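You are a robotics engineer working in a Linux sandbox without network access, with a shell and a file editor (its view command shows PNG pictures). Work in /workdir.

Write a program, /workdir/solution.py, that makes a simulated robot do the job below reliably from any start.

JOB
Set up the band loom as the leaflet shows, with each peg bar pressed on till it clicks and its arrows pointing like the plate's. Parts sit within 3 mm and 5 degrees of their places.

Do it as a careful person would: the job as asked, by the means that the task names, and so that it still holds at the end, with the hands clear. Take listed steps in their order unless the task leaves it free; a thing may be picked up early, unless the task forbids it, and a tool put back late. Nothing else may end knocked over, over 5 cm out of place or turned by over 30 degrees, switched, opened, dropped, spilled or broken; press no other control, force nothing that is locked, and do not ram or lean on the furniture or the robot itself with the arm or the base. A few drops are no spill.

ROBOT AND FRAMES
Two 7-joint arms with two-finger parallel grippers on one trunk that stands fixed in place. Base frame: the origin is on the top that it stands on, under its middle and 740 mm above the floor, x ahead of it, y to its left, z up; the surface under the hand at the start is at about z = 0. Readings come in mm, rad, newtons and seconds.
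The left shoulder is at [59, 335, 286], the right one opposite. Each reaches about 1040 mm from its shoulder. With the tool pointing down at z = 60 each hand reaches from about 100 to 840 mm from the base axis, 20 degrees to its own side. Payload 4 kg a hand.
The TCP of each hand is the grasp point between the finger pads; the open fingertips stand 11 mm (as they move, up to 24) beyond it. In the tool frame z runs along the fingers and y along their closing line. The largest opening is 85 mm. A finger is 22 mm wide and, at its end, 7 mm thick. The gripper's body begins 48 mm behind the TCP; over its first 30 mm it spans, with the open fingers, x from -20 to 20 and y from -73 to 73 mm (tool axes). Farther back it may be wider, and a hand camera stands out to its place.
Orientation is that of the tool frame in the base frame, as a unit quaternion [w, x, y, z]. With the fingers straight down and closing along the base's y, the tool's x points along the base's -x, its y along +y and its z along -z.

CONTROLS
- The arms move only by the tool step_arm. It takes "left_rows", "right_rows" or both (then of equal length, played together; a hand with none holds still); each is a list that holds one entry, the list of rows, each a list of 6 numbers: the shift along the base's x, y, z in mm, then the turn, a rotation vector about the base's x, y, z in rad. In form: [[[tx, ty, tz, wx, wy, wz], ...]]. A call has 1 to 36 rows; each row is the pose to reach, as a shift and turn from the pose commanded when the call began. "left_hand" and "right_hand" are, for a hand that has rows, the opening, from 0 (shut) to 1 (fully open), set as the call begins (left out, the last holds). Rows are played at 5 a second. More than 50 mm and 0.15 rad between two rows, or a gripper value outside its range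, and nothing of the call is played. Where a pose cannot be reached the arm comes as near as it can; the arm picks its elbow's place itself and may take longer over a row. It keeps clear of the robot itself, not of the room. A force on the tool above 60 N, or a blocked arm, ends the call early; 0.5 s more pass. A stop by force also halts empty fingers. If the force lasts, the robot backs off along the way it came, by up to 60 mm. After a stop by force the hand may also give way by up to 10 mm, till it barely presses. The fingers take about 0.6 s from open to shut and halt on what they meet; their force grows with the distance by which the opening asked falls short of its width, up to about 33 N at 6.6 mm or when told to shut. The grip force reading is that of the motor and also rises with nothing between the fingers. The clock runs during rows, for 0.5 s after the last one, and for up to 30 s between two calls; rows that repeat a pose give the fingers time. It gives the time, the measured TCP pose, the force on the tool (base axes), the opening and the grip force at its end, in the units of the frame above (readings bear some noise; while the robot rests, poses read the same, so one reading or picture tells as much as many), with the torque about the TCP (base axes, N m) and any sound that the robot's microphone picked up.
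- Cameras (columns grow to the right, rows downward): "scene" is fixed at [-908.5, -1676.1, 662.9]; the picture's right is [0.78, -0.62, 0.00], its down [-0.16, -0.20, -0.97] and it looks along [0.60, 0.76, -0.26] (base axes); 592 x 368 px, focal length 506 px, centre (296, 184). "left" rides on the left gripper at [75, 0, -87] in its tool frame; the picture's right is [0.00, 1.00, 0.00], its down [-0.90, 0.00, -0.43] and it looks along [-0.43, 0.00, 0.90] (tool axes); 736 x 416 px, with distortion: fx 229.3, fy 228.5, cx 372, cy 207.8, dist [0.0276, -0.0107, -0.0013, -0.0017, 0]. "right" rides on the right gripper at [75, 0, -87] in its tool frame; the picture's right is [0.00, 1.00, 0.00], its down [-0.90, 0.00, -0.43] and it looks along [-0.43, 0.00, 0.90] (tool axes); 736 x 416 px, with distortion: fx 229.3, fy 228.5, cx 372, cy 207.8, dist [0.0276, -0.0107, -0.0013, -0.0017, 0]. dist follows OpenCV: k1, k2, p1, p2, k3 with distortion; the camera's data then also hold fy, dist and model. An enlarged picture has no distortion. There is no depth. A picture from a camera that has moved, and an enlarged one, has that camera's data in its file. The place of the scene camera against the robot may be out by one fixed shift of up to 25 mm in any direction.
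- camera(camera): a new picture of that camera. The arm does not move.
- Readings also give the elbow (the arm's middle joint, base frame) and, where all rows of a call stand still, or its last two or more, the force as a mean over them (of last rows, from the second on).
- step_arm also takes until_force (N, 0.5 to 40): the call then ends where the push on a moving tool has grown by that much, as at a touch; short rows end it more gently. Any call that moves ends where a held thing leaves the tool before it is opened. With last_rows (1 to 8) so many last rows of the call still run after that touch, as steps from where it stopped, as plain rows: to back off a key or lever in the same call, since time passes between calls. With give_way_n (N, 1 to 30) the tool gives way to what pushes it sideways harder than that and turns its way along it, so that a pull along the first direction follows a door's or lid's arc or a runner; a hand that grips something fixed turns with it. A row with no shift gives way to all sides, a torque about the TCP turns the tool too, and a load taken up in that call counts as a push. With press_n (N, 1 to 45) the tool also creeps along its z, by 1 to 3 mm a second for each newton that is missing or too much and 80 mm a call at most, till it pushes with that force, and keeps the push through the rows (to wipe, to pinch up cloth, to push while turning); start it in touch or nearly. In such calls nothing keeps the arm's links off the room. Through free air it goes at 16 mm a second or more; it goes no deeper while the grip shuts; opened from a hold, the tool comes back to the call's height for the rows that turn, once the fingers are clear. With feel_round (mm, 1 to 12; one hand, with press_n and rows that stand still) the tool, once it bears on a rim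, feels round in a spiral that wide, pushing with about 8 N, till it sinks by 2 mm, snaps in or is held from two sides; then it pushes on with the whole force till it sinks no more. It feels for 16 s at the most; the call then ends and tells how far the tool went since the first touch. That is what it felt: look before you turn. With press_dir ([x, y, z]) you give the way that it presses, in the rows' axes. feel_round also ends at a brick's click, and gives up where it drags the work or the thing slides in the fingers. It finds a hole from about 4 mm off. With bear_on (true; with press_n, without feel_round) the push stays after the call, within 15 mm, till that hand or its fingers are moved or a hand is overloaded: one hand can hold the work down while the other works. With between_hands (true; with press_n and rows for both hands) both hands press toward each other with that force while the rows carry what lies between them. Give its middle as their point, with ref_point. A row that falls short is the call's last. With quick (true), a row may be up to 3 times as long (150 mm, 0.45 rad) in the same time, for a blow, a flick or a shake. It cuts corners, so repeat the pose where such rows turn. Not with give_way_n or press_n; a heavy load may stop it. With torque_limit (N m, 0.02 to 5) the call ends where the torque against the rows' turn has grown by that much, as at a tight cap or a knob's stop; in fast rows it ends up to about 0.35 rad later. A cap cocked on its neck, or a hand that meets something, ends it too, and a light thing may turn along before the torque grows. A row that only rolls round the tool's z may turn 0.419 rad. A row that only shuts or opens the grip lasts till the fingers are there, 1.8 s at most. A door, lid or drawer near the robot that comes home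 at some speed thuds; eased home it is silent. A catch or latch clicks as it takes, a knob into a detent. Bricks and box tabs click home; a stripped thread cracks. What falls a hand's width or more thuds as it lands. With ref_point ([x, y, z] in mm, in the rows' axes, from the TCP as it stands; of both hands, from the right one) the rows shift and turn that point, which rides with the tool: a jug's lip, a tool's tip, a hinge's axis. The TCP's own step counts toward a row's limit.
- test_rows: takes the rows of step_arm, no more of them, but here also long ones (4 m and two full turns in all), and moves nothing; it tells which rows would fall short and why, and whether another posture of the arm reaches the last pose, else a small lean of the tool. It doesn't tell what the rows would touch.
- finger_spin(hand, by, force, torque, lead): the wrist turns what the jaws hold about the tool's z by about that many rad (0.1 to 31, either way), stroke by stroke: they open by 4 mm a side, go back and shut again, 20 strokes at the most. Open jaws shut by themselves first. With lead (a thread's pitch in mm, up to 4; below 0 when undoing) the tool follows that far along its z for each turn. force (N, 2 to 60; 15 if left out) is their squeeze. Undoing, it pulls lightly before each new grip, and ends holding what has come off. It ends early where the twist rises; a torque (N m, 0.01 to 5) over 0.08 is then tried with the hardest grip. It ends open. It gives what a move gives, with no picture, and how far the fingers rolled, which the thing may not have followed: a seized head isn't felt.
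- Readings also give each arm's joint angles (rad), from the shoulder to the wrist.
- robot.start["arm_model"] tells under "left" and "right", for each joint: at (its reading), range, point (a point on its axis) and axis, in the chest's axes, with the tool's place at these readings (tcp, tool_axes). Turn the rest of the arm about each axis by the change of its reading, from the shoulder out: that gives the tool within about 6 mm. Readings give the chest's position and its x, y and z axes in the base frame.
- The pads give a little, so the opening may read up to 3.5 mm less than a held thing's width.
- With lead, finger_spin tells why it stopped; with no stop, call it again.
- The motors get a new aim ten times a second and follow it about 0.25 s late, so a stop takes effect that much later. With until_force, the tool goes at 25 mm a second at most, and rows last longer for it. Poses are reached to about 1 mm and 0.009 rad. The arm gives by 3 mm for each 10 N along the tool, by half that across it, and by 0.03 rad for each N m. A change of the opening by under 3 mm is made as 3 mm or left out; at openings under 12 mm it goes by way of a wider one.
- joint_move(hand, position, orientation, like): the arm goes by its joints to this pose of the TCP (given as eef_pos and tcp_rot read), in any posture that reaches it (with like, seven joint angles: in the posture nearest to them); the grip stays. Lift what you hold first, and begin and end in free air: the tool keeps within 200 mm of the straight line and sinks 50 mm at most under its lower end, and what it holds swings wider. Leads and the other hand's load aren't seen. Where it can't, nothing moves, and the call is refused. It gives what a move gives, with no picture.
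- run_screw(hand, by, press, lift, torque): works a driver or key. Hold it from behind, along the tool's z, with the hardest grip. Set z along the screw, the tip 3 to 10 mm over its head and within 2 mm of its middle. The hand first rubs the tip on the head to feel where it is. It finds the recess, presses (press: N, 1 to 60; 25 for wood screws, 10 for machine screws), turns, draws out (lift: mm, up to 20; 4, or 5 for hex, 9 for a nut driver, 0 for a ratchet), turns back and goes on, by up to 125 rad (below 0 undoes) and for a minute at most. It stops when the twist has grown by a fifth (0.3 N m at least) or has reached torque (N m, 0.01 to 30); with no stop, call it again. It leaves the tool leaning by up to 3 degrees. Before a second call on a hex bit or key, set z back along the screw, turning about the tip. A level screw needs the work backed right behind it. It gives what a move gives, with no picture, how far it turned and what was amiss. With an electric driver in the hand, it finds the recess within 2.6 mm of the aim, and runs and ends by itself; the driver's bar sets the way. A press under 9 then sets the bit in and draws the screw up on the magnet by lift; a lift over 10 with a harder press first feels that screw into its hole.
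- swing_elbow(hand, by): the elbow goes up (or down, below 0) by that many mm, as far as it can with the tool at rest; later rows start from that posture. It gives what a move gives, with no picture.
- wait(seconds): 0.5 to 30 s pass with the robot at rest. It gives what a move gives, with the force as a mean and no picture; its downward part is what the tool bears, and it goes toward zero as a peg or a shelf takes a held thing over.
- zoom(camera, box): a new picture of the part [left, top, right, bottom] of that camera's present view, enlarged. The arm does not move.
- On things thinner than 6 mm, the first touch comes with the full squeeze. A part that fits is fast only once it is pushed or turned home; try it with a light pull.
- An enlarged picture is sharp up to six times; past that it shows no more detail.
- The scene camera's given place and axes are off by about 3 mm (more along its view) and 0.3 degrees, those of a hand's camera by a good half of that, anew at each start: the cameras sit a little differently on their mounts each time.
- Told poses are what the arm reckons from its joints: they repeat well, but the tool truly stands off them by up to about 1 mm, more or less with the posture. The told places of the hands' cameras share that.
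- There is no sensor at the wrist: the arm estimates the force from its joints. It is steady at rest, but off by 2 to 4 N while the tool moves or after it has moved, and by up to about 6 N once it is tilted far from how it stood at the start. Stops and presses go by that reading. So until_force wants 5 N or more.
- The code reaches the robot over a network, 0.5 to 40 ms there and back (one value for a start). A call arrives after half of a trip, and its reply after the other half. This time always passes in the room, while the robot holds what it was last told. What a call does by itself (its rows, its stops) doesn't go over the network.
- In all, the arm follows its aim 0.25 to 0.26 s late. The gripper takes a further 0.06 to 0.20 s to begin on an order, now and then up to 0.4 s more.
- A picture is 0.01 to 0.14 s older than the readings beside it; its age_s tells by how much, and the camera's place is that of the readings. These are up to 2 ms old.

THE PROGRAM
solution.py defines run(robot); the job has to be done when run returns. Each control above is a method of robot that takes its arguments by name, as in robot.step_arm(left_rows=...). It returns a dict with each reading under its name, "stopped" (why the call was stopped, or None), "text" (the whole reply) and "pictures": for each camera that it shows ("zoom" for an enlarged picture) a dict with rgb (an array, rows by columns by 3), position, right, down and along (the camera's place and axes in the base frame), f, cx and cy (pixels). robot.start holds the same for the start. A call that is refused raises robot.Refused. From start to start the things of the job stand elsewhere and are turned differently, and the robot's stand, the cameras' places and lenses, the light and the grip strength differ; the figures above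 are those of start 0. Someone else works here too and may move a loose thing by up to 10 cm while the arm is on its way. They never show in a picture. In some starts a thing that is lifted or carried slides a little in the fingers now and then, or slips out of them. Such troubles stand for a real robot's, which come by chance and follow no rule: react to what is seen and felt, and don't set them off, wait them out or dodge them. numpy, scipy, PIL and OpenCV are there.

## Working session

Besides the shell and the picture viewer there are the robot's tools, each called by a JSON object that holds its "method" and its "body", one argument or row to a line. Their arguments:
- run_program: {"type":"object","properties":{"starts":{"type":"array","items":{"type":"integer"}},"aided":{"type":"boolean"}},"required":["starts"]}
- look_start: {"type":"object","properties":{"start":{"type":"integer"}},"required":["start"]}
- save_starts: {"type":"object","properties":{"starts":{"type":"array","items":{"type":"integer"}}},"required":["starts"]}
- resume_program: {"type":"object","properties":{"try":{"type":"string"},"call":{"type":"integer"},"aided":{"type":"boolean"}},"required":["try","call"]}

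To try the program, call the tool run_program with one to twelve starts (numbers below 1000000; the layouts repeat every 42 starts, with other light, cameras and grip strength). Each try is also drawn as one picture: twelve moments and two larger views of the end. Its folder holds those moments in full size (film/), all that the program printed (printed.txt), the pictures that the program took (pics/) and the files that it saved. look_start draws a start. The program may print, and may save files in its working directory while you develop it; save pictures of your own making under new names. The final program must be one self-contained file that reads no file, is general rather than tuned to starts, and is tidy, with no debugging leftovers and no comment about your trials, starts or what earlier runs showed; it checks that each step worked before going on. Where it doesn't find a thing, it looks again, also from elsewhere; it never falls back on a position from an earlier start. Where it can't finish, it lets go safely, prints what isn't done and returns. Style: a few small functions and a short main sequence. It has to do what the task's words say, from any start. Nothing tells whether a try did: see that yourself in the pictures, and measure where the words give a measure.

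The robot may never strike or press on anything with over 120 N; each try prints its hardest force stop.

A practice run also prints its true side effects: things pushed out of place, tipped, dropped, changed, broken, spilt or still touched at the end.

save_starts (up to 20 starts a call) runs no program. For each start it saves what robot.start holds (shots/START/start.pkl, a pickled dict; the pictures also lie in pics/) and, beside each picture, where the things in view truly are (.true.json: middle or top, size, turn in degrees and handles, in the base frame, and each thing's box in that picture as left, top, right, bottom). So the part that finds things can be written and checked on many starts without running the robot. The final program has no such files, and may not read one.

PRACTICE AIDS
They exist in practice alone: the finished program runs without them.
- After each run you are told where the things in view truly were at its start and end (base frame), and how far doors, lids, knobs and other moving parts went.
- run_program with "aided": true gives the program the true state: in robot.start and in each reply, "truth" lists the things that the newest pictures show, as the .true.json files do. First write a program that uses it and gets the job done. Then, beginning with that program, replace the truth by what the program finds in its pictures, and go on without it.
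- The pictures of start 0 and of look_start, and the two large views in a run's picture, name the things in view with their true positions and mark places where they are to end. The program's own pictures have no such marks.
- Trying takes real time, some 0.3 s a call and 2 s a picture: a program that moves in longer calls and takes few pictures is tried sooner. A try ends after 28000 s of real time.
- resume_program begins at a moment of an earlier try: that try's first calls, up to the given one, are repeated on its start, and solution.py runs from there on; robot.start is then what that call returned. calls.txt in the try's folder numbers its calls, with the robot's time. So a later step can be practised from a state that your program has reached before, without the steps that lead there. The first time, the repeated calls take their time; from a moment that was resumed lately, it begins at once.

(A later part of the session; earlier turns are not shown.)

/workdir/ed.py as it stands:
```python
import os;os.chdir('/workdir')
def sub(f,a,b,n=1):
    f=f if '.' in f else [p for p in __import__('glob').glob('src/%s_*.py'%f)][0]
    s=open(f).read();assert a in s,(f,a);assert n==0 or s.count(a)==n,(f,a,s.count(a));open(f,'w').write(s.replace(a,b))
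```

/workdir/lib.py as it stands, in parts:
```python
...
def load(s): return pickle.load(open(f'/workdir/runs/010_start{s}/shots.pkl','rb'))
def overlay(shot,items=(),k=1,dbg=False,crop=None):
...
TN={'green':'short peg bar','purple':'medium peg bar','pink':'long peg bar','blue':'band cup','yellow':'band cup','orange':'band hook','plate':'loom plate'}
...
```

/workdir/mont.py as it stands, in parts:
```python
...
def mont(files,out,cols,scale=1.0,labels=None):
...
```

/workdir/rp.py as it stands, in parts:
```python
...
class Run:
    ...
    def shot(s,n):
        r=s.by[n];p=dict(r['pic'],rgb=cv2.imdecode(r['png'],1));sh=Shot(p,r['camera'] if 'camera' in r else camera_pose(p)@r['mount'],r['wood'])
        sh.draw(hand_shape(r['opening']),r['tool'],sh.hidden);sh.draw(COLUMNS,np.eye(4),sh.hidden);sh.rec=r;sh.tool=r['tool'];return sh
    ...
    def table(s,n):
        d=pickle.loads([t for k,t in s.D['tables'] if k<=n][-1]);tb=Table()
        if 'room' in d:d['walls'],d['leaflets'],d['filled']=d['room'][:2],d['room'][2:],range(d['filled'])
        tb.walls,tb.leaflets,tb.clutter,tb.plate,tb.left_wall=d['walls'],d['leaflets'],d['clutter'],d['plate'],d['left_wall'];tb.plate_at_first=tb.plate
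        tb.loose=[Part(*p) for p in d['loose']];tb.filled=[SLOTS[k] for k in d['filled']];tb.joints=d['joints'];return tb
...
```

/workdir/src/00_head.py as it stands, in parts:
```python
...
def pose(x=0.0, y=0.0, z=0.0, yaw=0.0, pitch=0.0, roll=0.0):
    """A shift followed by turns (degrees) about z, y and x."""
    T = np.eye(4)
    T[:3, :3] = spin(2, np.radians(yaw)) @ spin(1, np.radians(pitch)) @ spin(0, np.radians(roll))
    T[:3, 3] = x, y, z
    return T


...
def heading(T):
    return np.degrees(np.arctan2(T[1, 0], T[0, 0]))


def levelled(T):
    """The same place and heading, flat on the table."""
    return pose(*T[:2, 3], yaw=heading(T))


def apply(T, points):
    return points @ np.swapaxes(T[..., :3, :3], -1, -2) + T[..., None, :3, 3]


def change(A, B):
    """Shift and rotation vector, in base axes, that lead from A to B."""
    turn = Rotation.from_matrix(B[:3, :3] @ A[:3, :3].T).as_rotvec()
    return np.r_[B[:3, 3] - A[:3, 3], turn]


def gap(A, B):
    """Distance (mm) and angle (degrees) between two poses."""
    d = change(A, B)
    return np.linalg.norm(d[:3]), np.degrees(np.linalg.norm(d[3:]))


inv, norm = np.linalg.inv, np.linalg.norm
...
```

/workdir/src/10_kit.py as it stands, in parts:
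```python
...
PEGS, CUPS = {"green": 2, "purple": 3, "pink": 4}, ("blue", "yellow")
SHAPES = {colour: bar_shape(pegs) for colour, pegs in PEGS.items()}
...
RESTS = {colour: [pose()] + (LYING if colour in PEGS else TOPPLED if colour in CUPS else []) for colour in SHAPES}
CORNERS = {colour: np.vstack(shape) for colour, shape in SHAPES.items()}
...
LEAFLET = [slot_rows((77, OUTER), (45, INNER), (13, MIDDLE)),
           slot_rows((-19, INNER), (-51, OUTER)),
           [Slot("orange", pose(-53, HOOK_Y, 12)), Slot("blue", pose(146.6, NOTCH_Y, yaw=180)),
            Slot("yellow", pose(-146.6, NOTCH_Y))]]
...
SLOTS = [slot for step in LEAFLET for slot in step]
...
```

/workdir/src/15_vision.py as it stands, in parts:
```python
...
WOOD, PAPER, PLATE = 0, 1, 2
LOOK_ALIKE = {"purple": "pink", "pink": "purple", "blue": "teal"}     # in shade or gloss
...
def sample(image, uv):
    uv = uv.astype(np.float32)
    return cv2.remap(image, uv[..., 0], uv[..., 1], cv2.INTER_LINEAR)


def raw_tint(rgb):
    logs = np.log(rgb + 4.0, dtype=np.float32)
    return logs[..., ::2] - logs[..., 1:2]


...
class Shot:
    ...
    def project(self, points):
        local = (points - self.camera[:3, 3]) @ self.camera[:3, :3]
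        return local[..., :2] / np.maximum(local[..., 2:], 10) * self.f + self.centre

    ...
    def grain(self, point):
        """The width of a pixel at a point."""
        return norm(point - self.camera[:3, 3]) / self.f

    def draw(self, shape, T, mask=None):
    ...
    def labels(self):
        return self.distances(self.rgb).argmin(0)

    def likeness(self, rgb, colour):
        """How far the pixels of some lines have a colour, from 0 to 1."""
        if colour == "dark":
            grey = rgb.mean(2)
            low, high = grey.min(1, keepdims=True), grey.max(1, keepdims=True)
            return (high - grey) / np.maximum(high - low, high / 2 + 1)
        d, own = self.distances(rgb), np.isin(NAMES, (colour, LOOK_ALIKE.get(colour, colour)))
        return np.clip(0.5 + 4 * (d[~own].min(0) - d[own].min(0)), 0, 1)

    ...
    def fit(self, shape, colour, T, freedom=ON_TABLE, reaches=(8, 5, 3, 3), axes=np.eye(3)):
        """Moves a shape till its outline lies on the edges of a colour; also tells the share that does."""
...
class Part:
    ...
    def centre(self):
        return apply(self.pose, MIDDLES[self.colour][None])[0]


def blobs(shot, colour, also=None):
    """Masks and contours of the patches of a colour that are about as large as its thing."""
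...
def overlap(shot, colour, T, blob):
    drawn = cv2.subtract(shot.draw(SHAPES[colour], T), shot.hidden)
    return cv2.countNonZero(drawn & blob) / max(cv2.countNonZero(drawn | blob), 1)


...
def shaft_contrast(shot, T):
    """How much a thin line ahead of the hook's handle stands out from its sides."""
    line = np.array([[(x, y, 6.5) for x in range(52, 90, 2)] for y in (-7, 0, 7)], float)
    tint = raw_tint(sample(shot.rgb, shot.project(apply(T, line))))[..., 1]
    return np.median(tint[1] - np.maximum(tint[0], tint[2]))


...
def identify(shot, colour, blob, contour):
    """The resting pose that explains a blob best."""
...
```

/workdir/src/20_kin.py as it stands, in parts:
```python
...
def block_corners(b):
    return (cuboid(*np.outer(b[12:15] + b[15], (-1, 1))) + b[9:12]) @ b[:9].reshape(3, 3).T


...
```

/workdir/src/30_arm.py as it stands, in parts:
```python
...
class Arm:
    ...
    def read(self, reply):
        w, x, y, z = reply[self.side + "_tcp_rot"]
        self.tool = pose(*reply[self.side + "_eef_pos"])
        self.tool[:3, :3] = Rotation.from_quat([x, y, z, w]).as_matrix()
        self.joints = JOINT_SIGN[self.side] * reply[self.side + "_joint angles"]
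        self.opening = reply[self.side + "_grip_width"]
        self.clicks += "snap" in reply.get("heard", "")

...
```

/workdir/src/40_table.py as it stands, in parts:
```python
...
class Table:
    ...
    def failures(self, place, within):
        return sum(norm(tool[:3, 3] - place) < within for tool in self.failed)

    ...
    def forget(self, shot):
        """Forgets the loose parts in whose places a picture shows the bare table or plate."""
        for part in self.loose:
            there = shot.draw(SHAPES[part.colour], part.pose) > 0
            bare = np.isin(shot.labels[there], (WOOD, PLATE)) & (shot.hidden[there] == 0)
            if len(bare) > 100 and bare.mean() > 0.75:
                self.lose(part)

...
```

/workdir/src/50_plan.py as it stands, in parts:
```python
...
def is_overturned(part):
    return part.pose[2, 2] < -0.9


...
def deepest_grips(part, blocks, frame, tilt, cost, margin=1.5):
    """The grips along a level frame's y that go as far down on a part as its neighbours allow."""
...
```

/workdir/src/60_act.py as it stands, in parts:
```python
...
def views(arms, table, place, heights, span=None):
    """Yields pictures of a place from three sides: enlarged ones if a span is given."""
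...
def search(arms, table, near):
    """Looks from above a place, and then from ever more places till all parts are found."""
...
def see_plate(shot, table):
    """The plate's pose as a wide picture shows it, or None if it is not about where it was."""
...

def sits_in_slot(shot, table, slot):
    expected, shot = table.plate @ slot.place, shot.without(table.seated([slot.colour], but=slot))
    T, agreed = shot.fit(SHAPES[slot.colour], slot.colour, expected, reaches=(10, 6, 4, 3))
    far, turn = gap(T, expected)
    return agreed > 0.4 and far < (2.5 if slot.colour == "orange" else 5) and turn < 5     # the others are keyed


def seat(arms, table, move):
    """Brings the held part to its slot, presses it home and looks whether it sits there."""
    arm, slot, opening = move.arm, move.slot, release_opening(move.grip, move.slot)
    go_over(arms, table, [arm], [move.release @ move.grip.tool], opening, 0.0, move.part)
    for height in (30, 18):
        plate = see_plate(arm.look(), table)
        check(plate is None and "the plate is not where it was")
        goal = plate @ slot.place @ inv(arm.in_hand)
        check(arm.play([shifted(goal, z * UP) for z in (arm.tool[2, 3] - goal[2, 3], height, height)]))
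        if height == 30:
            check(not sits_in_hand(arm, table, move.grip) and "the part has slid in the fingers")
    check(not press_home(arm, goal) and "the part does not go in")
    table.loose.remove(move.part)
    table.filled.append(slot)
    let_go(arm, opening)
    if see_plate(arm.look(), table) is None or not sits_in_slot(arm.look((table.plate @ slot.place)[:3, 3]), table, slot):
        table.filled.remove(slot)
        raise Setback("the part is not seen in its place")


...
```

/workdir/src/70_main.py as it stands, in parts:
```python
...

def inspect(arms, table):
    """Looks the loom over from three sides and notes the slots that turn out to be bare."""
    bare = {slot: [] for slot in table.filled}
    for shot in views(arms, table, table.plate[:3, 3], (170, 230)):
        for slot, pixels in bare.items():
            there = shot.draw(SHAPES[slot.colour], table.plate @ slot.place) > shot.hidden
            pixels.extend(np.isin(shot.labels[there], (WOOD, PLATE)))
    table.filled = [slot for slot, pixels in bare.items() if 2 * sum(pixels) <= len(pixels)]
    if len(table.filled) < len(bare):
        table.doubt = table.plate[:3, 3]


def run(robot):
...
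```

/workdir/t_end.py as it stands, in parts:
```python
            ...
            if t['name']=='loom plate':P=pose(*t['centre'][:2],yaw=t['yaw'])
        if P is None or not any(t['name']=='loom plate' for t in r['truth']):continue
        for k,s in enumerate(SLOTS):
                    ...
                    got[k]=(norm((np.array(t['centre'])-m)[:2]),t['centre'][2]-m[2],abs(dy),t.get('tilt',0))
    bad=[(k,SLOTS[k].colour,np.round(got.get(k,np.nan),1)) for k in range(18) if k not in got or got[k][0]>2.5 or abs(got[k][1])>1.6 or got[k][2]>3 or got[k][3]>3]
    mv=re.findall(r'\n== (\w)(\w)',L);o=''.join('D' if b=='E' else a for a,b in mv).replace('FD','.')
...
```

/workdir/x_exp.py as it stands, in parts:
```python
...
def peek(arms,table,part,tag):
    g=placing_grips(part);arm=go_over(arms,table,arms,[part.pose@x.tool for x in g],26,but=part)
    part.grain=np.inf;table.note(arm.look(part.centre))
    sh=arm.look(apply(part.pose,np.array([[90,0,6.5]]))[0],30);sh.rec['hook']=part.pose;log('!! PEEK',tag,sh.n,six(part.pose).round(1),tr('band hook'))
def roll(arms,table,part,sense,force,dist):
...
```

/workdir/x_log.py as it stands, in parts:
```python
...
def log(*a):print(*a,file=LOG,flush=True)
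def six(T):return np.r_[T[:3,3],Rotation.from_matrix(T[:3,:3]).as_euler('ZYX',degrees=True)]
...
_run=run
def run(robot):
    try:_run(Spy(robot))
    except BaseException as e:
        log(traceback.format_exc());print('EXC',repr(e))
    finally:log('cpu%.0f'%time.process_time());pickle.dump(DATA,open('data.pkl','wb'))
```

View /workdir/v/a.png

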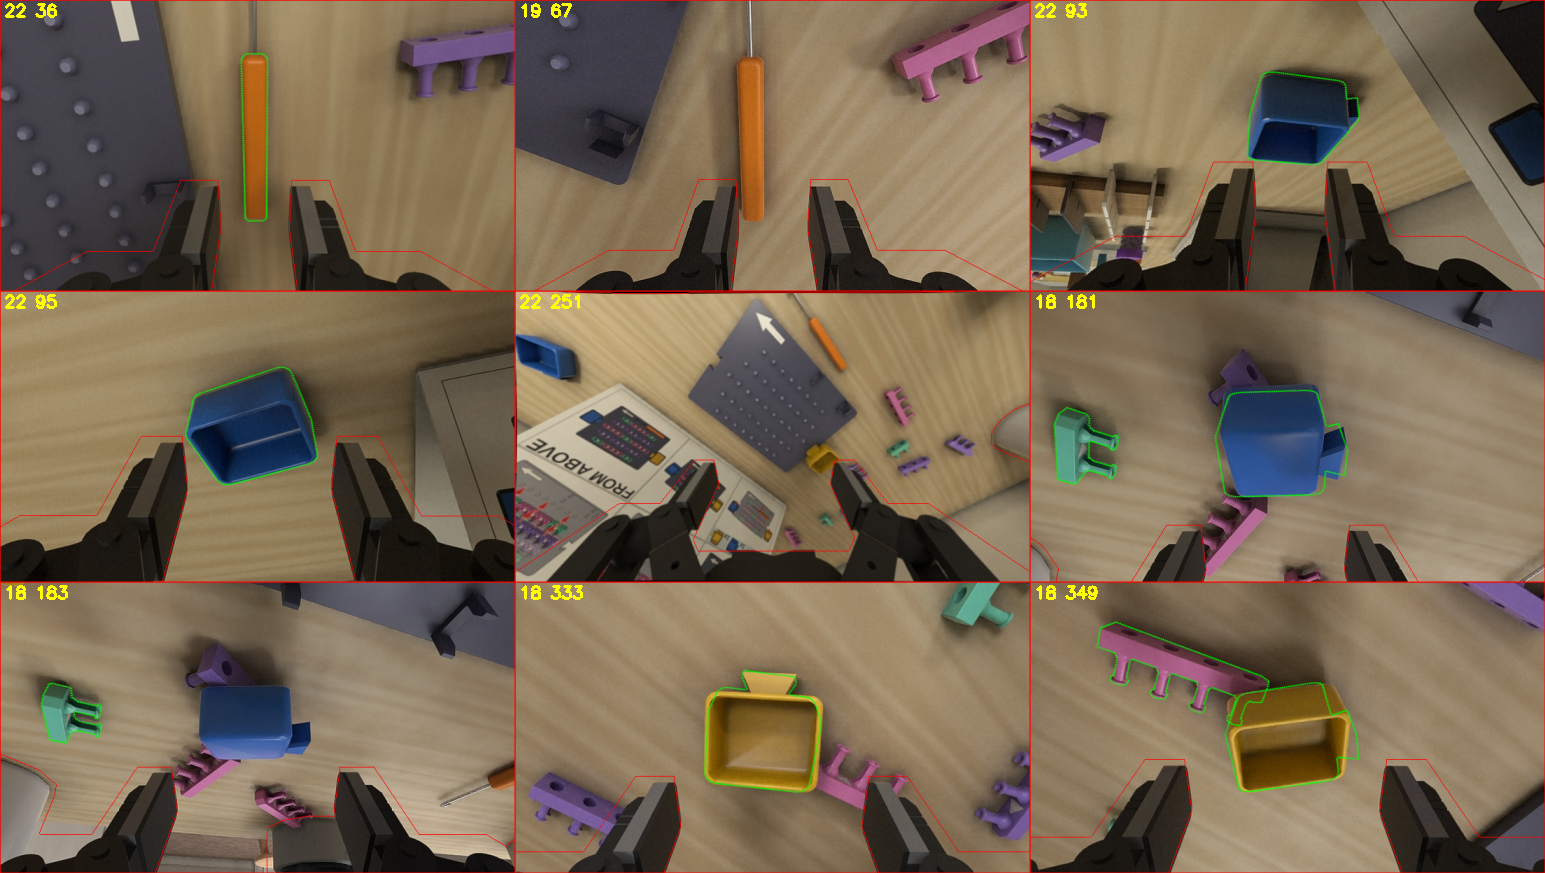

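```bash
cd /workdir && tac runs/022_start22/log.txt | sed '/^== /q' | tac | grep -v '  err\|  pic' | cut -c1-150 | sed -n 6,24p; cat > /tmp/t.py <<'EOF'
import sys;sys.path.insert(0,'/workdir')
from rp import *
rows=[]
for d in sorted(sum([glob.glob('runs/%s*'%a) for a in ('018','019','020','021','022')],[])):
    R=Run.__new__(Run);R.D=pickle.load(open(d+'/data.pkl','rb'));R.by={r['n']:r for r in R.D['shots']}
    for n,r in R.by.items():
        if 'dist' in r['pic']:continue
        cs={c for c,T0,T1,q in r['fits'] if c in CUPS and np.array_equal(T0,T1)}
        if not cs:continue
        sh=R.shot(n);border=cv2.dilate(sh.hidden,np.ones((5,5)))
        for c in cs:
            F=[(identify(sh,c,*b),b) for also in {None,LOOK_ALIKE.get(c)} for b in blobs(sh,c,also) if not (b[0]&border).any()]
            if not F:continue
            p,b=max(F,key=lambda p:p[0].score)
            t=min([t for t in r['truth'] if t['name']==TN[c]],key=lambda t:norm(t['centre']-p.centre),default=None)
            if t is None:continue
            tilt=np.degrees(np.arccos(np.clip(p.pose[2,2],-1,1)));e=norm(t['centre']-p.centre)
            kind=0 if abs(tilt-t.get('tilt',0))<3 and e<4 else 1 if t.get('tilt',0)%90 in(0,1,89) else 2
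            rows.append((kind,overlap(sh,c,p.pose,b[0]),sh.fit(SHAPES[c],c,p.pose,reaches=(3,))[1],p.grain,tilt,t.get('tilt',0),e,int(d[5:8])*100+int(d[14:]),n))
rows=np.array(rows);pickle.dump(rows,open('/tmp/rows.pkl','wb'))
g=rows[rows[:,0]==0];print(len(g),np.percentile(g[:,1:3],(0,2,10,50),axis=0).T)
for r in rows[rows[:,0]>0]:print(' '.join('%g'%round(v,2) for v in r),end=' | ')
EOF
python3 /tmp/t.py
```

```text
  #230 t383.3 step_ l n2 {'left_hand': 0.0} [400.7 342.6  30.3] F [0.4 1.3 0.1] w 54.0 38.2  
  #231 t385.2 step_ l n6  [400.  342.6  90.4] F [0.2 0.3 0.4] w 54.0 38.9  
  #232 t387.7 step_ l n6  [379.8 101.3  90.4] F [0.5 1.1 0.1] w 54.0 38.9  
   fit 233 plate d [-0.04  0.25 -0.28 -0.03 -0.1  -0.  ] agr0.97
  #234 t388.9 step_ l n3  [380.3 101.7  59.8] F [1.2 0.5 0.4] w 54.0 38.9  
   fit 235 yellow d [-0.07 -0.04 -0.    0.   -0.    0.  ] agr0.66
sits_in_hand True cpu0.1
   fit 236 plate d [-0.17  0.04 -0.05 -0.   -0.12 -0.01] agr0.96
  #237 t390.1 step_ l n3  [380.3 101.6  47.8] F [ 0.8 -0.1 -0.1] w 54.0 38.7  
  #238 t392.4 step_ l n7 {'until_force': 8} [380.8 101.6  32.1] F [0.2 0.8 1.3] w 54.0 38.5 stopped in row 7 (left hand): TOUCH 
  #239 t393.9 step_ l n5 {'press_n': 10} [381.  101.4  31.7] F [-0.8  2.7  9.7] w 54.0 38.8  
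  #240 t395.4 step_ l n2 {'left_hand': 0.68} [380.7 101.2  31.8] F [0.6 0.1 0.8] w 57.6 0.0  
  #241 t397.1 step_ l n6  [380.8 101.9  87.5] F [-0.1  0.2 -1.6] w 57.6 0.2  
   fit 242 plate d [ 0.09  0.31 -0.46  0.05 -0.08  0.03] agr0.98
sits_in_slot True cpu0.0
next_move False cpu3.4
  #244 t402.6 step_ l n7 {'left_hand': 1.0} [321.3   7.2 230.5] F [0.4 1.4 0.6] w 85.2 0.0  
   fit 245 plate d [ 0.32 -0.64 -0.6  -0.01 -0.02 -0.04] agr0.98
  #246 t403.8 step_ l n2 {'left_hand': 1.0} [374.1 -46.  209.5] F [-0.6  0.4  0.2] w 85.2 0.0  
209 [[0.8  0.87 0.9  0.95]
 [0.51 0.7  0.75 0.91]]
1 0.85 0.68 0.61 0 0 10.27 1936 321 | 1 0.88 0.69 0.52 0 0 10.66 2010 14 | 1 0.87 0.68 0.6 0 0 10.46 2010 15 | 1 0.88 0.7 0.52 0 0 10.68 2110 13 | 1 0.87 0.71 0.6 0 0 10.39 2110 14 | 2 0.93 0.54 0.45 180 160 9.52 2218 179 | 2 0.87 0.28 0.35 90 160 9.03 2218 181 | 2 0.95 0.8 0.55 180 160 9.41 2218 191 | 2 0.93 0.54 0.53 180 160 9.8 2218 201 | 2 0.91 0.53 0.36 180 160 9.52 2218 203 | 2 0.88 0.4 0.35 180 161 8.55 2218 214 | 2 0.81 0.33 0.34 180 161 8.81 2218 216 | 2 0.94 0.55 0.51 0 19 9.6 2218 330 | 2 0.92 0.52 0.35 0 19 10.39 2218 333 | 2 0.9 0.41 0.35 90 18 13.46 2218 349 | 2 0.93 0.5 0.52 0 18 9 2218 358 | 2 0.91 0.41 0.35 90 18 13.39 2218 363 | 2 0.91 0.46 0.37 90 18 10.86 2218 365 | 2 0.85 0.42 0.32 90 18 8.29 2218 368 | 2 0.87 0.27 0.36 90 18 11.01 2218 370 | 2 0.9 0.44 0.54 180 162 9.42 2219 193 | 2 0.9 0.55 0.35 180 162 8.4 2219 195 | 2 0.91 0.37 0.51 90 177 14.55 2219 299 | 1 0.88 0.4 0.71 90 0 17.35 2222 10 | 2 0.94 0.77 0.51 0 10 4.47 2222 225 | 2 0.97 0.59 0.35 0 10 4.53 2222 227 | 
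```

```bash
cd /workdir && cat > /tmp/t.py <<'EOF'
import sys;sys.path.insert(0,'/workdir')
from rp import *
import re
rows=pickle.load(open('/tmp/rows.pkl','rb'));g=rows[rows[:,0]==0];print(g[np.argsort(g[:,2])[:7]][:,[1,2,3,4,7,8]].round(2).tolist())
H=defaultdict(list) if 0 else {};S={}
for d in sorted(sum([glob.glob('runs/%s*'%a) for a in ('018','019','020','021','022')],[])):
    R=Run.__new__(Run);R.D=pickle.load(open(d+'/data.pkl','rb'));R.by={r['n']:r for r in R.D['shots']};L=open(d+'/log.txt').read()
    for blk in re.split(r'\n(?===)',L):
        m=re.match(r'== SEAT (orange|blue|yellow)',blk)
        if not m:continue
        c=m[1];a=re.search(r'fit \d+ %s d[^\n]*agr(\S+)'%c,blk)
        if a:H.setdefault(c,[]).append(float(a[1]))
        a=re.search(r'pic (\d+)[^\n]*\nsits_in_slot',blk)
        if a:
            n=int(a[1]);P=levelled(R.by[n-1]['fits'][0][2]);sl=[s for s in LEAFLET[2] if s.colour==c][0];sh=R.shot(n)
            T,q=sh.fit(SHAPES[c],c,P@sl.place,reaches=(10,6,4,3));t=min([t for t in R.by[n]['truth'] if t['name']==TN[c]],key=lambda t:norm(t['centre']-T[:3,3]))
            S.setdefault(c,[]).append((round(float(q),2),round(float(gap(T,P@sl.place)[0]),1))+((t['tilt'],) if t['tilt']>2 else()))
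for c in H:print(c,'hand',sorted(H[c])[:8],'slot',sorted(S[c])[:7],max(S[c],key=lambda s:s[1]),len(S[c]))
EOF
python3 /tmp/t.py
```

```text
[[0.86, 0.51, 0.33, 180.0, 2219.0, 314.0], [0.93, 0.57, 0.35, 0.0, 1936.0, 687.0], [0.89, 0.58, 0.35, 180.0, 2219.0, 303.0], [0.94, 0.65, 0.32, 180.0, 2222.0, 158.0], [0.93, 0.7, 0.36, 90.0, 2218.0, 227.0], [0.93, 0.7, 0.36, 90.0, 2218.0, 229.0], [0.95, 0.71, 0.35, 0.0, 2139.0, 1432.0]]
orange hand [0.6, 0.61, 0.63, 0.63, 0.64, 0.68, 0.68, 0.68] slot [(0.6, 0.9), (0.68, 0.7), (0.71, 1.0), (0.72, 0.6), (0.72, 0.8), (0.72, 1.2), (0.73, 0.7)] (0.83, 1.4) 13
blue hand [0.6, 0.7, 0.75, 0.78, 0.78, 0.8, 0.8, 0.81] slot [(0.83, 0.6), (0.85, 1.0), (0.87, 0.4), (0.88, 0.7), (0.88, 0.9), (0.88, 1.2), (0.89, 0.3)] (0.91, 1.4) 15
yellow hand [0.66, 0.68, 0.68, 0.69, 0.69, 0.7, 0.7, 0.73] slot [(0.55, 2.3), (0.56, 0.9, 12), (0.56, 1.3), (0.65, 1.5), (0.68, 2.0), (0.79, 1.8), (0.84, 0.9, 180)] (0.55, 2.3) 16
```

```bash
cd /workdir && cat > /tmp/t.py <<'EOF'
import sys;sys.path.insert(0,'/workdir')
from rp import *
import re
rows=[];hand=[]
for d in sorted(sum([glob.glob('runs/%s*'%a) for a in ('018','019','020','021','022')],[])):
    R=Run.__new__(Run);R.D=pickle.load(open(d+'/data.pkl','rb'));R.by={r['n']:r for r in R.D['shots']}
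    for n,r in R.by.items():
        if 'dist' in r['pic']:continue
        for c,T0,T1,q in r['fits']:
            if c not in CUPS:continue
            t=min([t for t in r['truth'] if t['name']==TN[c]],key=lambda t:norm(t['centre']-T1[:3,3]),default=None)
            if t is None:continue
            sh=R.shot(n);lean=abs((t.get('tilt',0)+45)%90-45)
            if not np.array_equal(T0,T1):
                T,q=sh.fit(SHAPES[c],c,T0,(4,.2,2,1e-4,.2,1e-4),(24,12,6,4,4),r['tool'][:3,:3]);hand.append((lean,*six(inv(T0)@T)[[0,2,4]],q,c=='blue',r['tool'][:3,0]@T0[:3,0]))
            elif sh.grain(T1[:3,3])<.45 and abs(T1[2,2]-np.cos(np.radians(t.get('tilt',0))))<.3:
                T,q=sh.fit(SHAPES[c],c,T1,(10,10,3,.2,.2,.2),(6,4,3,3));dd=change(T1,T);rows.append((lean,np.degrees(norm(dd[3:5])),q,Part(c,T).centre[2]-Part(c,T1).centre[2],c=='blue',t.get('tilt',0)))
rows=np.array(rows);g=rows[rows[:,0]<3];print(len(g),g[np.argsort(-g[:,1])[:5]],'\n',rows[rows[:,0]>=3])
hand=np.array(hand);g=hand[hand[:,0]<3];print(len(g),np.percentile(g[:,1:5],(0,10,50,90,100),axis=0),'\n',hand[hand[:,0]>=3])
EOF
python3 /tmp/t.py
```

```text
103 [[  0.     4.81   0.87  -0.58   1.    90.  ]
 [  0.     4.57   0.88  -1.51   1.   180.  ]
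 [  0.     4.06   0.88  -3.65   0.   180.  ]
 [  0.     3.96   0.84   1.33   0.     0.  ]
 [  0.     3.75   0.89  -0.36   1.    90.  ]] 
 [[ 20.    20.16   0.97   6.3    1.   160.  ]
 [ 20.    16.45   0.8    5.28   1.   160.  ]
 [ 19.    17.54   0.66   5.1    1.   161.  ]
 [ 19.    11.58   0.53   7.09   1.   161.  ]
 [ 19.    17.48   0.94   7.41   0.    19.  ]
 [ 18.    17.53   0.72   4.73   1.   162.  ]
 [  3.     4.91   0.92  -0.59   1.   177.  ]
 [  3.     6.24   0.88  -0.85   1.   177.  ]
 [ 10.     9.39   0.97   3.82   0.    10.  ]]
45 [[-3.33 -3.44 -2.72  0.74]
 [-2.12 -2.12 -0.98  0.78]
 [-0.87 -1.15  1.74  0.89]
 [ 1.53 -0.11  2.5   0.93]
 [ 3.08  0.34  6.59  0.99]] 
 [[10.    0.87  1.07 -7.22  0.82  0.    1.  ]]
```

```bash
cd /workdir && awk '/^== SHIFT blue/{k++} k==2||k==3' runs/022_start22/log.txt | grep -v '  err\|  pic' | cut -c1-165 | head -12; grep '^22 \|^37 ' sim.out; cat > /tmp/t.py <<'EOF'
import sys;sys.path.insert(0,'/workdir')
from rp import *
R=Run('022_start22');n=[n for n in R.by if n>95][1];tb=R.table(94);print([six(p.pose).round() for p in tb.loose if p.colour=='blue'],[block_corners(b)[:,:2].min(0).round() for b in tb.walls+tb.leaflets])
for n in (10,95,103,104):
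    if n in R.by:print(n,[(t['centre'],t['yaw'],t['tilt']) for t in R.by[n]['truth'] if t['name']=='band cup'])
EOF
python3 /tmp/t.py
```

```text
== SHIFT blue right [ 544. -344.   -0.    8.   -0.    0.] -> [ 450. -268.    0.  -22.   -0.    0.] tool [ 515. -333.   27.  166.   13.  180.] cost7.8 filled 0 cpu21
  #94 t137.3 step_ r n9 {'right_hand': 0.6} [ 508.2 -331.4   86.6] F [ 0.3 -1.  -0.7] w 50.4 0.1  
   note 95 [('blue', [548.0, -343.0], 0.9, [0.8, 0.2])] 
  #96 t138.7 step_ r n4  [ 512.2 -331.7   42.1] F [-0.5 -1.1 -0.8] w 50.4 0.0  
  #97 t139.8 step_ r n3 {'until_force': 10} [ 514.6 -332.2   26.5] F [-0.6 -0.6 -0.5] w 50.4 0.0  
  #98 t141.3 step_ r n2 {'right_hand': 0.0} [ 514.5 -332.8   27. ] F [-0.5  0.  -1.6] w 0.0 29.7  
  #99 t142.8 step_ r n2 {'right_hand': 0.6} [ 514.5 -332.8   26.9] F [-0.5  0.1 -1.3] w 50.4 0.0  
  #100 t144.3 step_ r n4  [ 508.  -331.3   86.7] F [-0.7 -0.9 -1.5] w 50.4 0.1  
!! SETBACK the grip missed ['make_move', 'make_move', 'take', 'clasp', 'check']
  #101 t147.8 step_ r n14  [ 365.4 -329.7  579.8] F [ 0.4 -0.1 -1.9] w 50.4 0.1  
  #102 t150.5 step_ l n11 {'left_hand': 1.0} [320.9   7.4 290.2] F [0.2 0.4 0.8] w 85.2 0.1  
   fit 103 plate d [ 1.51  0.3  -0.11  0.15 -0.03 -0.06] agr0.98
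22 ok w495 l1 t526 jm2 cpu14 .......S.S...S.DDD  
37 FAIL w545 l1 t539 jm4 cpu21 ......S..SS.S.S.DDD [('pink', [149.0, -403.0, -72.0])] 
[array([ 544., -344.,   -0.,    8.,   -0.,    0.])] [array([-3000.,   495.]), array([  745., -3000.]), array([  305., -1423.]), array([  507., -1043.]), array([ 513., -278.])]
10 [([469.0, 139.0, 13.0], -49.0, 0), ([549.0, -343.0, 13.0], -173.0, 0)]
95 [([469.0, 139.0, 13.0], -49.0, 0), ([549.0, -343.0, 13.0], -173.0, 0)]
103 [([469.0, 139.0, 13.0], -49.0, 0), ([575.0, -349.0, 13.0], -159.0, 0)]
```

```bash
cd /workdir && cat > /tmp/e.py <<'EOF'
from ed import sub
sub('15','''    line = np.array([[(x, y, 6.5) for x in range(52, 90, 2)] for y in (-7, 0, 7)], float)
    tint = raw_tint(sample(shot.rgb, shot.project(apply(T, line))))[..., 1]
    return np.median(tint[1] - np.maximum(tint[0], tint[2]))
''','''    uv = shot.project(apply(T, np.array([[(x, y, 6.5) for x in range(50, 90)] for y in (-6, 0, 6)], float)))
    tint, seen = raw_tint(sample(shot.rgb, uv))[..., 1], sample(1 - shot.hidden, uv).all(0)
    return np.median((tint[1] - np.maximum(tint[0], tint[2]))[seen]) if seen.sum() > 5 else 0.03
''')
sub('15','''def identify(shot, colour, blob, contour):''','''def leans(shot, colour, T):
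    """Whether an outline is better explained by a thing that is not level."""
    free, agreed = shot.fit(SHAPES[colour], colour, T, ANY_WAY, (6, 4, 3, 3))
    return agreed < 0.6 or norm(change(T, free)[3:5]) > 0.125


def identify(shot, colour, blob, contour):''')
sub('15','''IN_HAND = (''','''ANY_WAY = (10, 10, 3, 0.2, 0.2, 0.2)
IN_HAND = (''')
sub('15','''    return Part(colour, best, overlap(shot''','''    elif leans(shot, colour, best):
        agreed = 0.0
    return Part(colour, best, overlap(shot''')
sub('50','''    if direct or steps == 1:
        return direct
''','''    if steps == 1 or direct and table.failures(part.centre, 35) < 2:
        return direct
''')
sub('50','return min(found, key=lambda move: move.cost, default=None)','return min(found, key=lambda move: move.cost, default=direct)')
sub('50','''    grips = []
    for turn, x, tilt in itertools.product((0, 90, 22, -22, 45, -45), range(-30, 31, 15), range(-52, 53, 13)):
        frame = pose(*part.centre[:2], yaw=heading(part.pose) + turn) @ pose(x)
        grips += deepest_grips(part, blocks, frame, tilt, abs(x) / 20 + abs(turn) % 90 / 20)
''','''    grips, square = [], heading(part.pose, int(abs(part.pose[2, 0]) > 0.8))
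    for turn, x, tilt in itertools.product((0, 90, 22, -22, 45, -45), range(-30, 31, 15), range(-52, 53, 13)):
        skew = abs(x) + abs(turn) % 90
        if skew < 25 or part.colour not in CUPS:    # a cup squirts out of a grip on its corner
            grips += deepest_grips(part, blocks, pose(*part.centre[:2], yaw=square + turn) @ pose(x), tilt, skew / 20)
''')
sub('00','''def heading(T):
    return np.degrees(np.arctan2(T[1, 0], T[0, 0]))''','''def heading(T, axis=0):
    return np.degrees(np.arctan2(T[1, axis], T[0, axis]))''')
sub('50','''    x, y = part.pose[:2, 0 if is_overturned(part) else 2]
    frame = pose(*part.centre[:2], yaw=np.degrees(np.arctan2(y, x)))
''','''    frame = pose(*part.centre[:2], yaw=heading(part.pose, 0 if is_overturned(part) else 2))
''')
EOF
python3 /tmp/e.py; python3 t_cup.py 018 019 020 021 022 | awk '{printf "%s | ",$0}' | sed 's/_start/:/g' | cut -c1-2600; cat > /tmp/t.py <<'EOF'
import sys;sys.path.insert(0,'/workdir')
from rp import *
import re
H=[];V=[]
for d in sorted(sum([glob.glob('runs/%s*'%a) for a in ('018','019','020','021','022')],[])):
    R=Run.__new__(Run);R.D=pickle.load(open(d+'/data.pkl','rb'));R.by={r['n']:r for r in R.D['shots']};L=open(d+'/log.txt').read()
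    for n,r in R.by.items():
        for c,T0,T1,q in r['fits']:
            t=[t for t in r['truth'] if t['name']=='band hook']
            if c=='orange' and t and np.array_equal(T0,T1):
                T=T1 if abs((heading(T1)-t[0]['yaw']+180)%360-180)<90 else T1@pose(yaw=180);sh=R.shot(n)
                if norm(T[:2,3]-t[0]['centre'][:2])<35:H.append((shaft_contrast(sh,T),shaft_contrast(sh,T@pose(yaw=180)),sh.grain(T[:3,3])))
    if '\ninspect 18' in L:
        tb=R.table(99999);tb.filled=SLOTS[:]
        for n in list(R.by)[-3:]:
            sh=R.shot(n);ok=see_plate(sh,tb)
            for sl in LEAFLET[2]:
                E=tb.plate@sl.place;T,q=sh.fit(SHAPES[sl.colour],sl.colour,E,reaches=(5,3,3));V.append((SLOTS.index(sl),q,*gap(T,E),np.mean(sample(1-sh.hidden,sh.project(apply(E,CORNERS[sl.colour]))[None])),ok is not None))
H=np.array(H);print('\n',len(H),H[np.argsort(H[:,0]-H[:,1])[:4]].round(3).tolist(),np.percentile(H[:,:2],(0,5,50,95,100),axis=0).T.round(3).tolist())
V=np.array(V)
for k in(15,16,17):v=V[(V[:,0]==k)&(V[:,4]>.8)];print(k,len(v),(V[:,0]==k).sum(),np.percentile(v[:,1:4],(0,10,50,90,100),axis=0).T.round(1).tolist(),V[:,5].mean())
EOF
python3 /tmp/t.py
```

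```text
019:36 7 yellow LOST 0.5777095784202875 | 019:36 321 blue g0.61 tilt 0 0 err10.3 s0.85 | 019:36 684 yellow LOST 0.5727780239255649 | 020:10 14 blue g0.52 tilt 0 0 err10.7 s0.88 | 020:10 15 blue LOST 0.5227630428446517 | 020:13 842 yellow g0.52 tilt 180 180 err2.0 s0.95 | 020:13 844 yellow g0.35 tilt 180 180 err1.0 s0.95 | 021:10 13 blue g0.52 tilt 0 0 err10.7 s0.88 | 021:10 14 blue LOST 0.5209316037735849 | 021:10 824 yellow g0.51 tilt 180 180 err1.2 s0.94 | 021:10 827 yellow g0.35 tilt 180 180 err0.4 s0.94 | 021:14 1017 yellow g0.52 tilt 180 180 err1.6 s0.97 | 021:14 1019 yellow g0.35 tilt 180 180 err0.6 s0.94 | 022:18 179 blue LOST 0.5598073056935857 | 022:18 181 blue LOST 0.5224156648305255 | 022:18 191 blue LOST 0.5721399363925488 | 022:18 201 blue LOST 0.5551162169382847 | 022:18 203 blue LOST 0.5460509480051181 | 022:18 214 blue LOST 0.5276818253842497 | 022:18 216 blue LOST 0.4833249783530055 | 022:18 227 blue g0.36 tilt 90 90 err2.0 s0.93 | 022:18 229 blue g0.36 tilt 90 90 err2.0 s0.93 | 022:18 330 yellow LOST 0.5625364818254178 | 022:18 333 yellow LOST 0.5500080580177277 | 022:18 349 yellow LOST 0.5410351437699681 | 022:18 358 yellow LOST 0.5552207242928893 | 022:18 363 yellow LOST 0.5451338662606268 | 022:18 365 yellow LOST 0.5468819772573861 | 022:18 368 yellow LOST 0.5109698160385783 | 022:18 370 yellow LOST 0.5219699280889082 | 022:18 383 yellow g0.40 tilt 90 90 err0.9 s0.97 | 022:18 385 yellow g0.35 tilt 90 90 err0.1 s0.96 | 022:19 193 blue LOST 0.537823275862069 | 022:19 195 blue LOST 0.5394869706840391 | 022:19 207 blue g0.33 tilt 180 180 err0.9 s0.92 | 022:19 218 blue g0.35 tilt 90 90 err0.3 s0.94 | 022:19 247 blue g0.53 tilt 180 180 err0.9 s0.91 | 022:19 249 blue g0.33 tilt 180 180 err0.5 s0.90 | 022:19 269 blue LOST 0.48239250540475614 | 022:19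 271 blue g0.40 tilt 90 90 err0.3 s0.89 | 022:19 299 blue LOST 0.5437210569327159 | 022:19 301 blue g0.37 tilt 180 177 err1.8 s0.89 | 022:19 303 blue g0.35 tilt 180 177 err1.9 s0.89 | 022:19 314 blue g0.33 tilt 180 180 err0.7 s0.86 | 022:19 331 blue g0.55 tilt 180 180 err0.7 s0.96 | 022:19 333 blue g0.35 tilt 180 180 err0.7 s0.89 | 022:19 344 blue g0.33 tilt 180 180 err0.5 s0.90 | 022:19 365 blue g0.54 tilt 90 90 err1.6 s0.87 | 022:19 367 blue g0.40 tilt 90 90 err0.5 s0.90 | 022:19 416 yellow g0.63 tilt 180 180 err1.5 s0.95 | 022:19 418 yellow g0.38 tilt 180 180 err0.5 s0.97 | 022:19 472 yellow LOST 0.5802837528604119 | 022:22 10 blue LOST 0.5255512003919647 | 022:22 145 yellow g0.56 tilt 180 180 err1.9 s0.93 | 022:22 147 yellow g0.34 tilt 180 180 err1.1 s0.92 | 022:22 158 yellow g0.32 tilt 180 1

 119 [[0.004, -0.003, 0.492], [0.03, 0.021, 0.701], [0.019, -0.006, 0.542], [0.03, -0.01, 0.556]] [[0.004, 0.03, 0.163, 0.216, 0.253], [-0.159, -0.034, -0.006, 0.021, 0.03]]
15 34 39 [[0.6, 0.7, 0.9, 0.9, 1.0], [0.2, 0.4, 0.7, 1.2, 1.9], [0.0, 0.0, 0.2, 0.6, 0.9]] 1.0
16 31 39 [[0.0, 0.9, 1.0, 1.0, 1.0], [0.2, 0.3, 0.7, 1.1, 1.5], [0.0, 0.1, 0.4, 0.9, 2.3]] 1.0
17 34 39 [[0.6, 0.7, 0.9, 1.0, 1.0], [0.3, 1.0, 1.7, 2.6, 4.0], [0.1, 0.2, 0.8, 1.7, 3.4]] 1.0
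```

```bash
cd /workdir && cat > /tmp/t.py <<'EOF'
import sys;sys.path.insert(0,'/workdir')
from rp import *
ims=[];ns=[]
for name,n,c in(('019_start36',7,'yellow'),('019_start36',684,'yellow'),('019_start36',687,'yellow'),('022_start19',472,'yellow'),('022_start19',269,'blue'),('022_start19',314,'blue')):
    sh=Run(name).shot(n);p=max([identify(sh,c,*b) for b in blobs(sh,c,LOOK_ALIKE.get(c))],key=lambda p:p.score)
    F,q=sh.fit(SHAPES[c],c,p.pose,ANY_WAY,(6,4,3,3));print(n,'%.2f %.2f lean%.1f'%(sh.fit(SHAPES[c],c,p.pose,reaches=(3,))[1],q,np.degrees(norm(change(p.pose,F)[3:5]))),[t['tilt'] for t in sh.rec['truth'] if t['name']=='band cup'])
    k=sh.grain(p.centre)/.25;ims.append(overlay(sh,[(SHAPES[c],p.pose)],k,crop=(p.centre,190)));ns.append(n)
mont(ims,'v/a.png',3,1,ns)
EOF
python3 /tmp/t.py
```

```text
7 0.82 0.96 lean7.4 [0, 0]
684 0.88 0.89 lean7.8 [0, 0]
687 0.57 0.78 lean2.8 [0, 0]
472 0.78 0.79 lean8.6 [0, 0]
269 0.91 0.89 lean8.3 [0, 90]
314 0.51 0.88 lean4.6 [0, 180]
```

View /workdir/v/a.png

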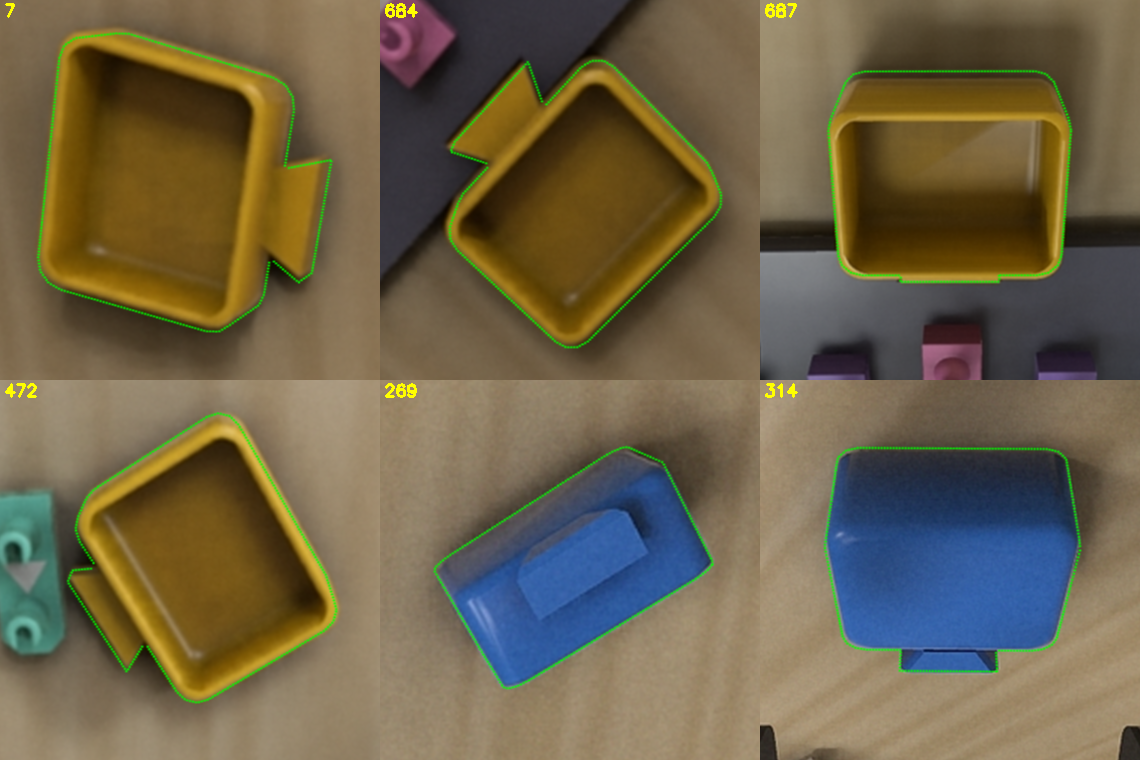

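```bash
cd /workdir && cat > /tmp/e.py <<'EOF'
from ed import sub
sub('15','    elif leans(shot, colour, best):','    elif agreed < 0.7 and leans(shot, colour, best):')
EOF
python3 /tmp/e.py; python3 t_cup.py 018 019 020 021 022 | grep 'LOST\|err[1-9][0-9]\|err[4-9]' | awk '{printf "%s %s %s|",substr($1,1,3) substr($1,10),$2,$4=="LOST"?"L":$6"/"$7}'; cat > /tmp/t.py <<'EOF'
import sys;sys.path.insert(0,'/workdir')
from rp import *
for d in sorted(sum([glob.glob('runs/%s*'%a) for a in ('018','019','020','021')],[])):
    R=Run.__new__(Run);R.D=pickle.load(open(d+'/data.pkl','rb'));R.by={r['n']:r for r in R.D['shots']};L=open(d+'/log.txt').read()
    if '\ninspect 18' in L:
        tb=R.table(99999);tb.filled=SLOTS[:];v=[]
        for n in list(R.by)[-3:]:
            sh=R.shot(n);ok=see_plate(sh,tb);v.append([sits_in_slot(sh,tb,s) for s in SLOTS])
        print(d[5:],''.join(map(str,np.sum(v,0))),end=' | ')
EOF
echo; python3 /tmp/t.py
```

```text
01936 321 0/0|02010 14 0/0|02010 15 L|02110 13 0/0|02110 14 0/0|02218 179 L|02218 181 L|02218 191 180/160|02218 201 L|02218 203 L|02218 214 L|02218 216 L|02218 330 L|02218 333 L|02218 349 L|02218 358 L|02218 363 L|02218 365 L|02218 368 L|02218 370 L|02219 193 L|02219 195 L|02219 299 L|02222 10 L|02222 225 0/10|02222 227 L|
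018_start11 333312333323323323 | 018_start6 333313332322333323 | 018_start7 333333333333333333 | 019_start12 233323333233333322 | 019_start17 333333333333333332 | 019_start2 333333333333333332 | 019_start36 333323333323333332 | 019_start37 323323333333333333 | 020_start13 333313333323333323 | 021_start10 233333333333333333 | 021_start14 332333333333333333 | 021_start16 223223333333333333 | 021_start39 332323333333333323 | 
```

```bash
cd /workdir && cat > /tmp/e.py <<'EOF'
from ed import sub
import re
s=open('src/60_act.py').read()
a=s.index('def sits_in_slot');b=s.index('def seat(')
s=s[:a]+'''def sits_in_slot(shot, table, slot):
    """Whether a picture shows a slot filled. A bar has clicked, so it need only be there."""
    shape, expected = SHAPES[slot.colour], table.plate @ slot.place
    if slot.colour in PEGS:
        return not shot.shows_bare(shape, expected, 0.5)
    T, agreed = shot.fit(shape, slot.colour, expected, reaches=(10, 6, 4, 3))
    far, turn = gap(T, expected)
    return agreed > 0.4 and far < (5 if slot.colour in CUPS else 2.5) and turn < 5


'''+s[b:]
open('src/60_act.py','w').write(s)
s=open('src/70_main.py').read()
a=s.index('def inspect');b=s.index('def run(')
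s=s[:a]+'''def inspect(arms, table):
    """Looks the loom over from three sides and notes the slots that turn out not to be filled."""
    votes = Counter()
    for shot in views(arms, table, table.plate[:3, 3], (170, 230)):
        see_plate(shot, table)
        votes.update({slot: 1 if sits_in_slot(shot, table, slot) else -1 for slot in table.filled})
    table.filled = [slot for slot in table.filled if votes[slot] >= 0]
    if len(table.filled) < len(SLOTS):
        table.doubt = table.plate[:3, 3]


'''+s[b:]
open('src/70_main.py','w').write(s)
sub('15','''    def likeness(self''','''    def shows_bare(self, shape, T, share):
        """Whether more than a share of a thing's place shows the table or the plate instead."""
        there = self.draw(shape, T) > 0
        bare = np.isin(self.labels[there], (WOOD, PLATE)) & (self.hidden[there] == 0)
        return len(bare) > 100 and bare.mean() > share

    def likeness(self''')
sub('40','''            there = shot.draw(SHAPES[part.colour], part.pose) > 0
            bare = np.isin(shot.labels[there], (WOOD, PLATE)) & (shot.hidden[there] == 0)
            if len(bare) > 100 and bare.mean() > 0.75:
''','''            if shot.shows_bare(SHAPES[part.colour], part.pose, 0.75):
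''')
sub('t_end.py',"if P is None or not any(t['name']=='loom plate' for t in r['truth']):continue","if P is None:continue")
sub('t_end.py',"got[k][0]>2.5","got[k][0]>2.9")
EOF
python3 /tmp/e.py; python3 /tmp/t.py; echo; python3 t_end.py 021 | cut -c1-150; ./build.sh x_log.py
```

```text
018_start11 333333333333333323 | 018_start6 333333333333333323 | 018_start7 333333333333333333 | 019_start12 333333333333333322 | 019_start17 333333333333333332 | 019_start2 333333333333333332 | 019_start36 333333333333333332 | 019_start37 333333333333333333 | 020_start13 333333333333333323 | 021_start10 333333333333333333 | 021_start14 333333333333333333 | 021_start16 333333333333333333 | 021_start39 333333333333333323 | 
021_start10 ('BAD', [(1, 'pink', np.float64(nan)), (2, 'green', np.float64(nan)), (14, 'green', np.float64(nan))]) ...DSD...SD...SS...S.SD..S.SDDDDD {
021_start14 ('BAD', [(14, 'green', np.float64(nan)), (17, 'yellow', array([  0.6,   0. ,   0. , 180. ]))]) S.D.SDSD.D..SD...S...SS.S..SF.DS.S.S.DDSDD 
021_start16 ('BAD', [(0, 'green', np.float64(nan)), (13, 'pink', np.float64(nan)), (14, 'green', np.float64(nan))]) ...SD...SD...S.D..S.S...S.SDSDDDSD
021_start39 ('BAD', [(2, 'green', np.float64(nan)), (13, 'pink', np.float64(nan))]) S...S....S....SD.D.S.SDSFS.D.S.SSS.DDDDSDDDDSDDDDSDDDDSSDDDDSDDSSS
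1836 solution.py
```

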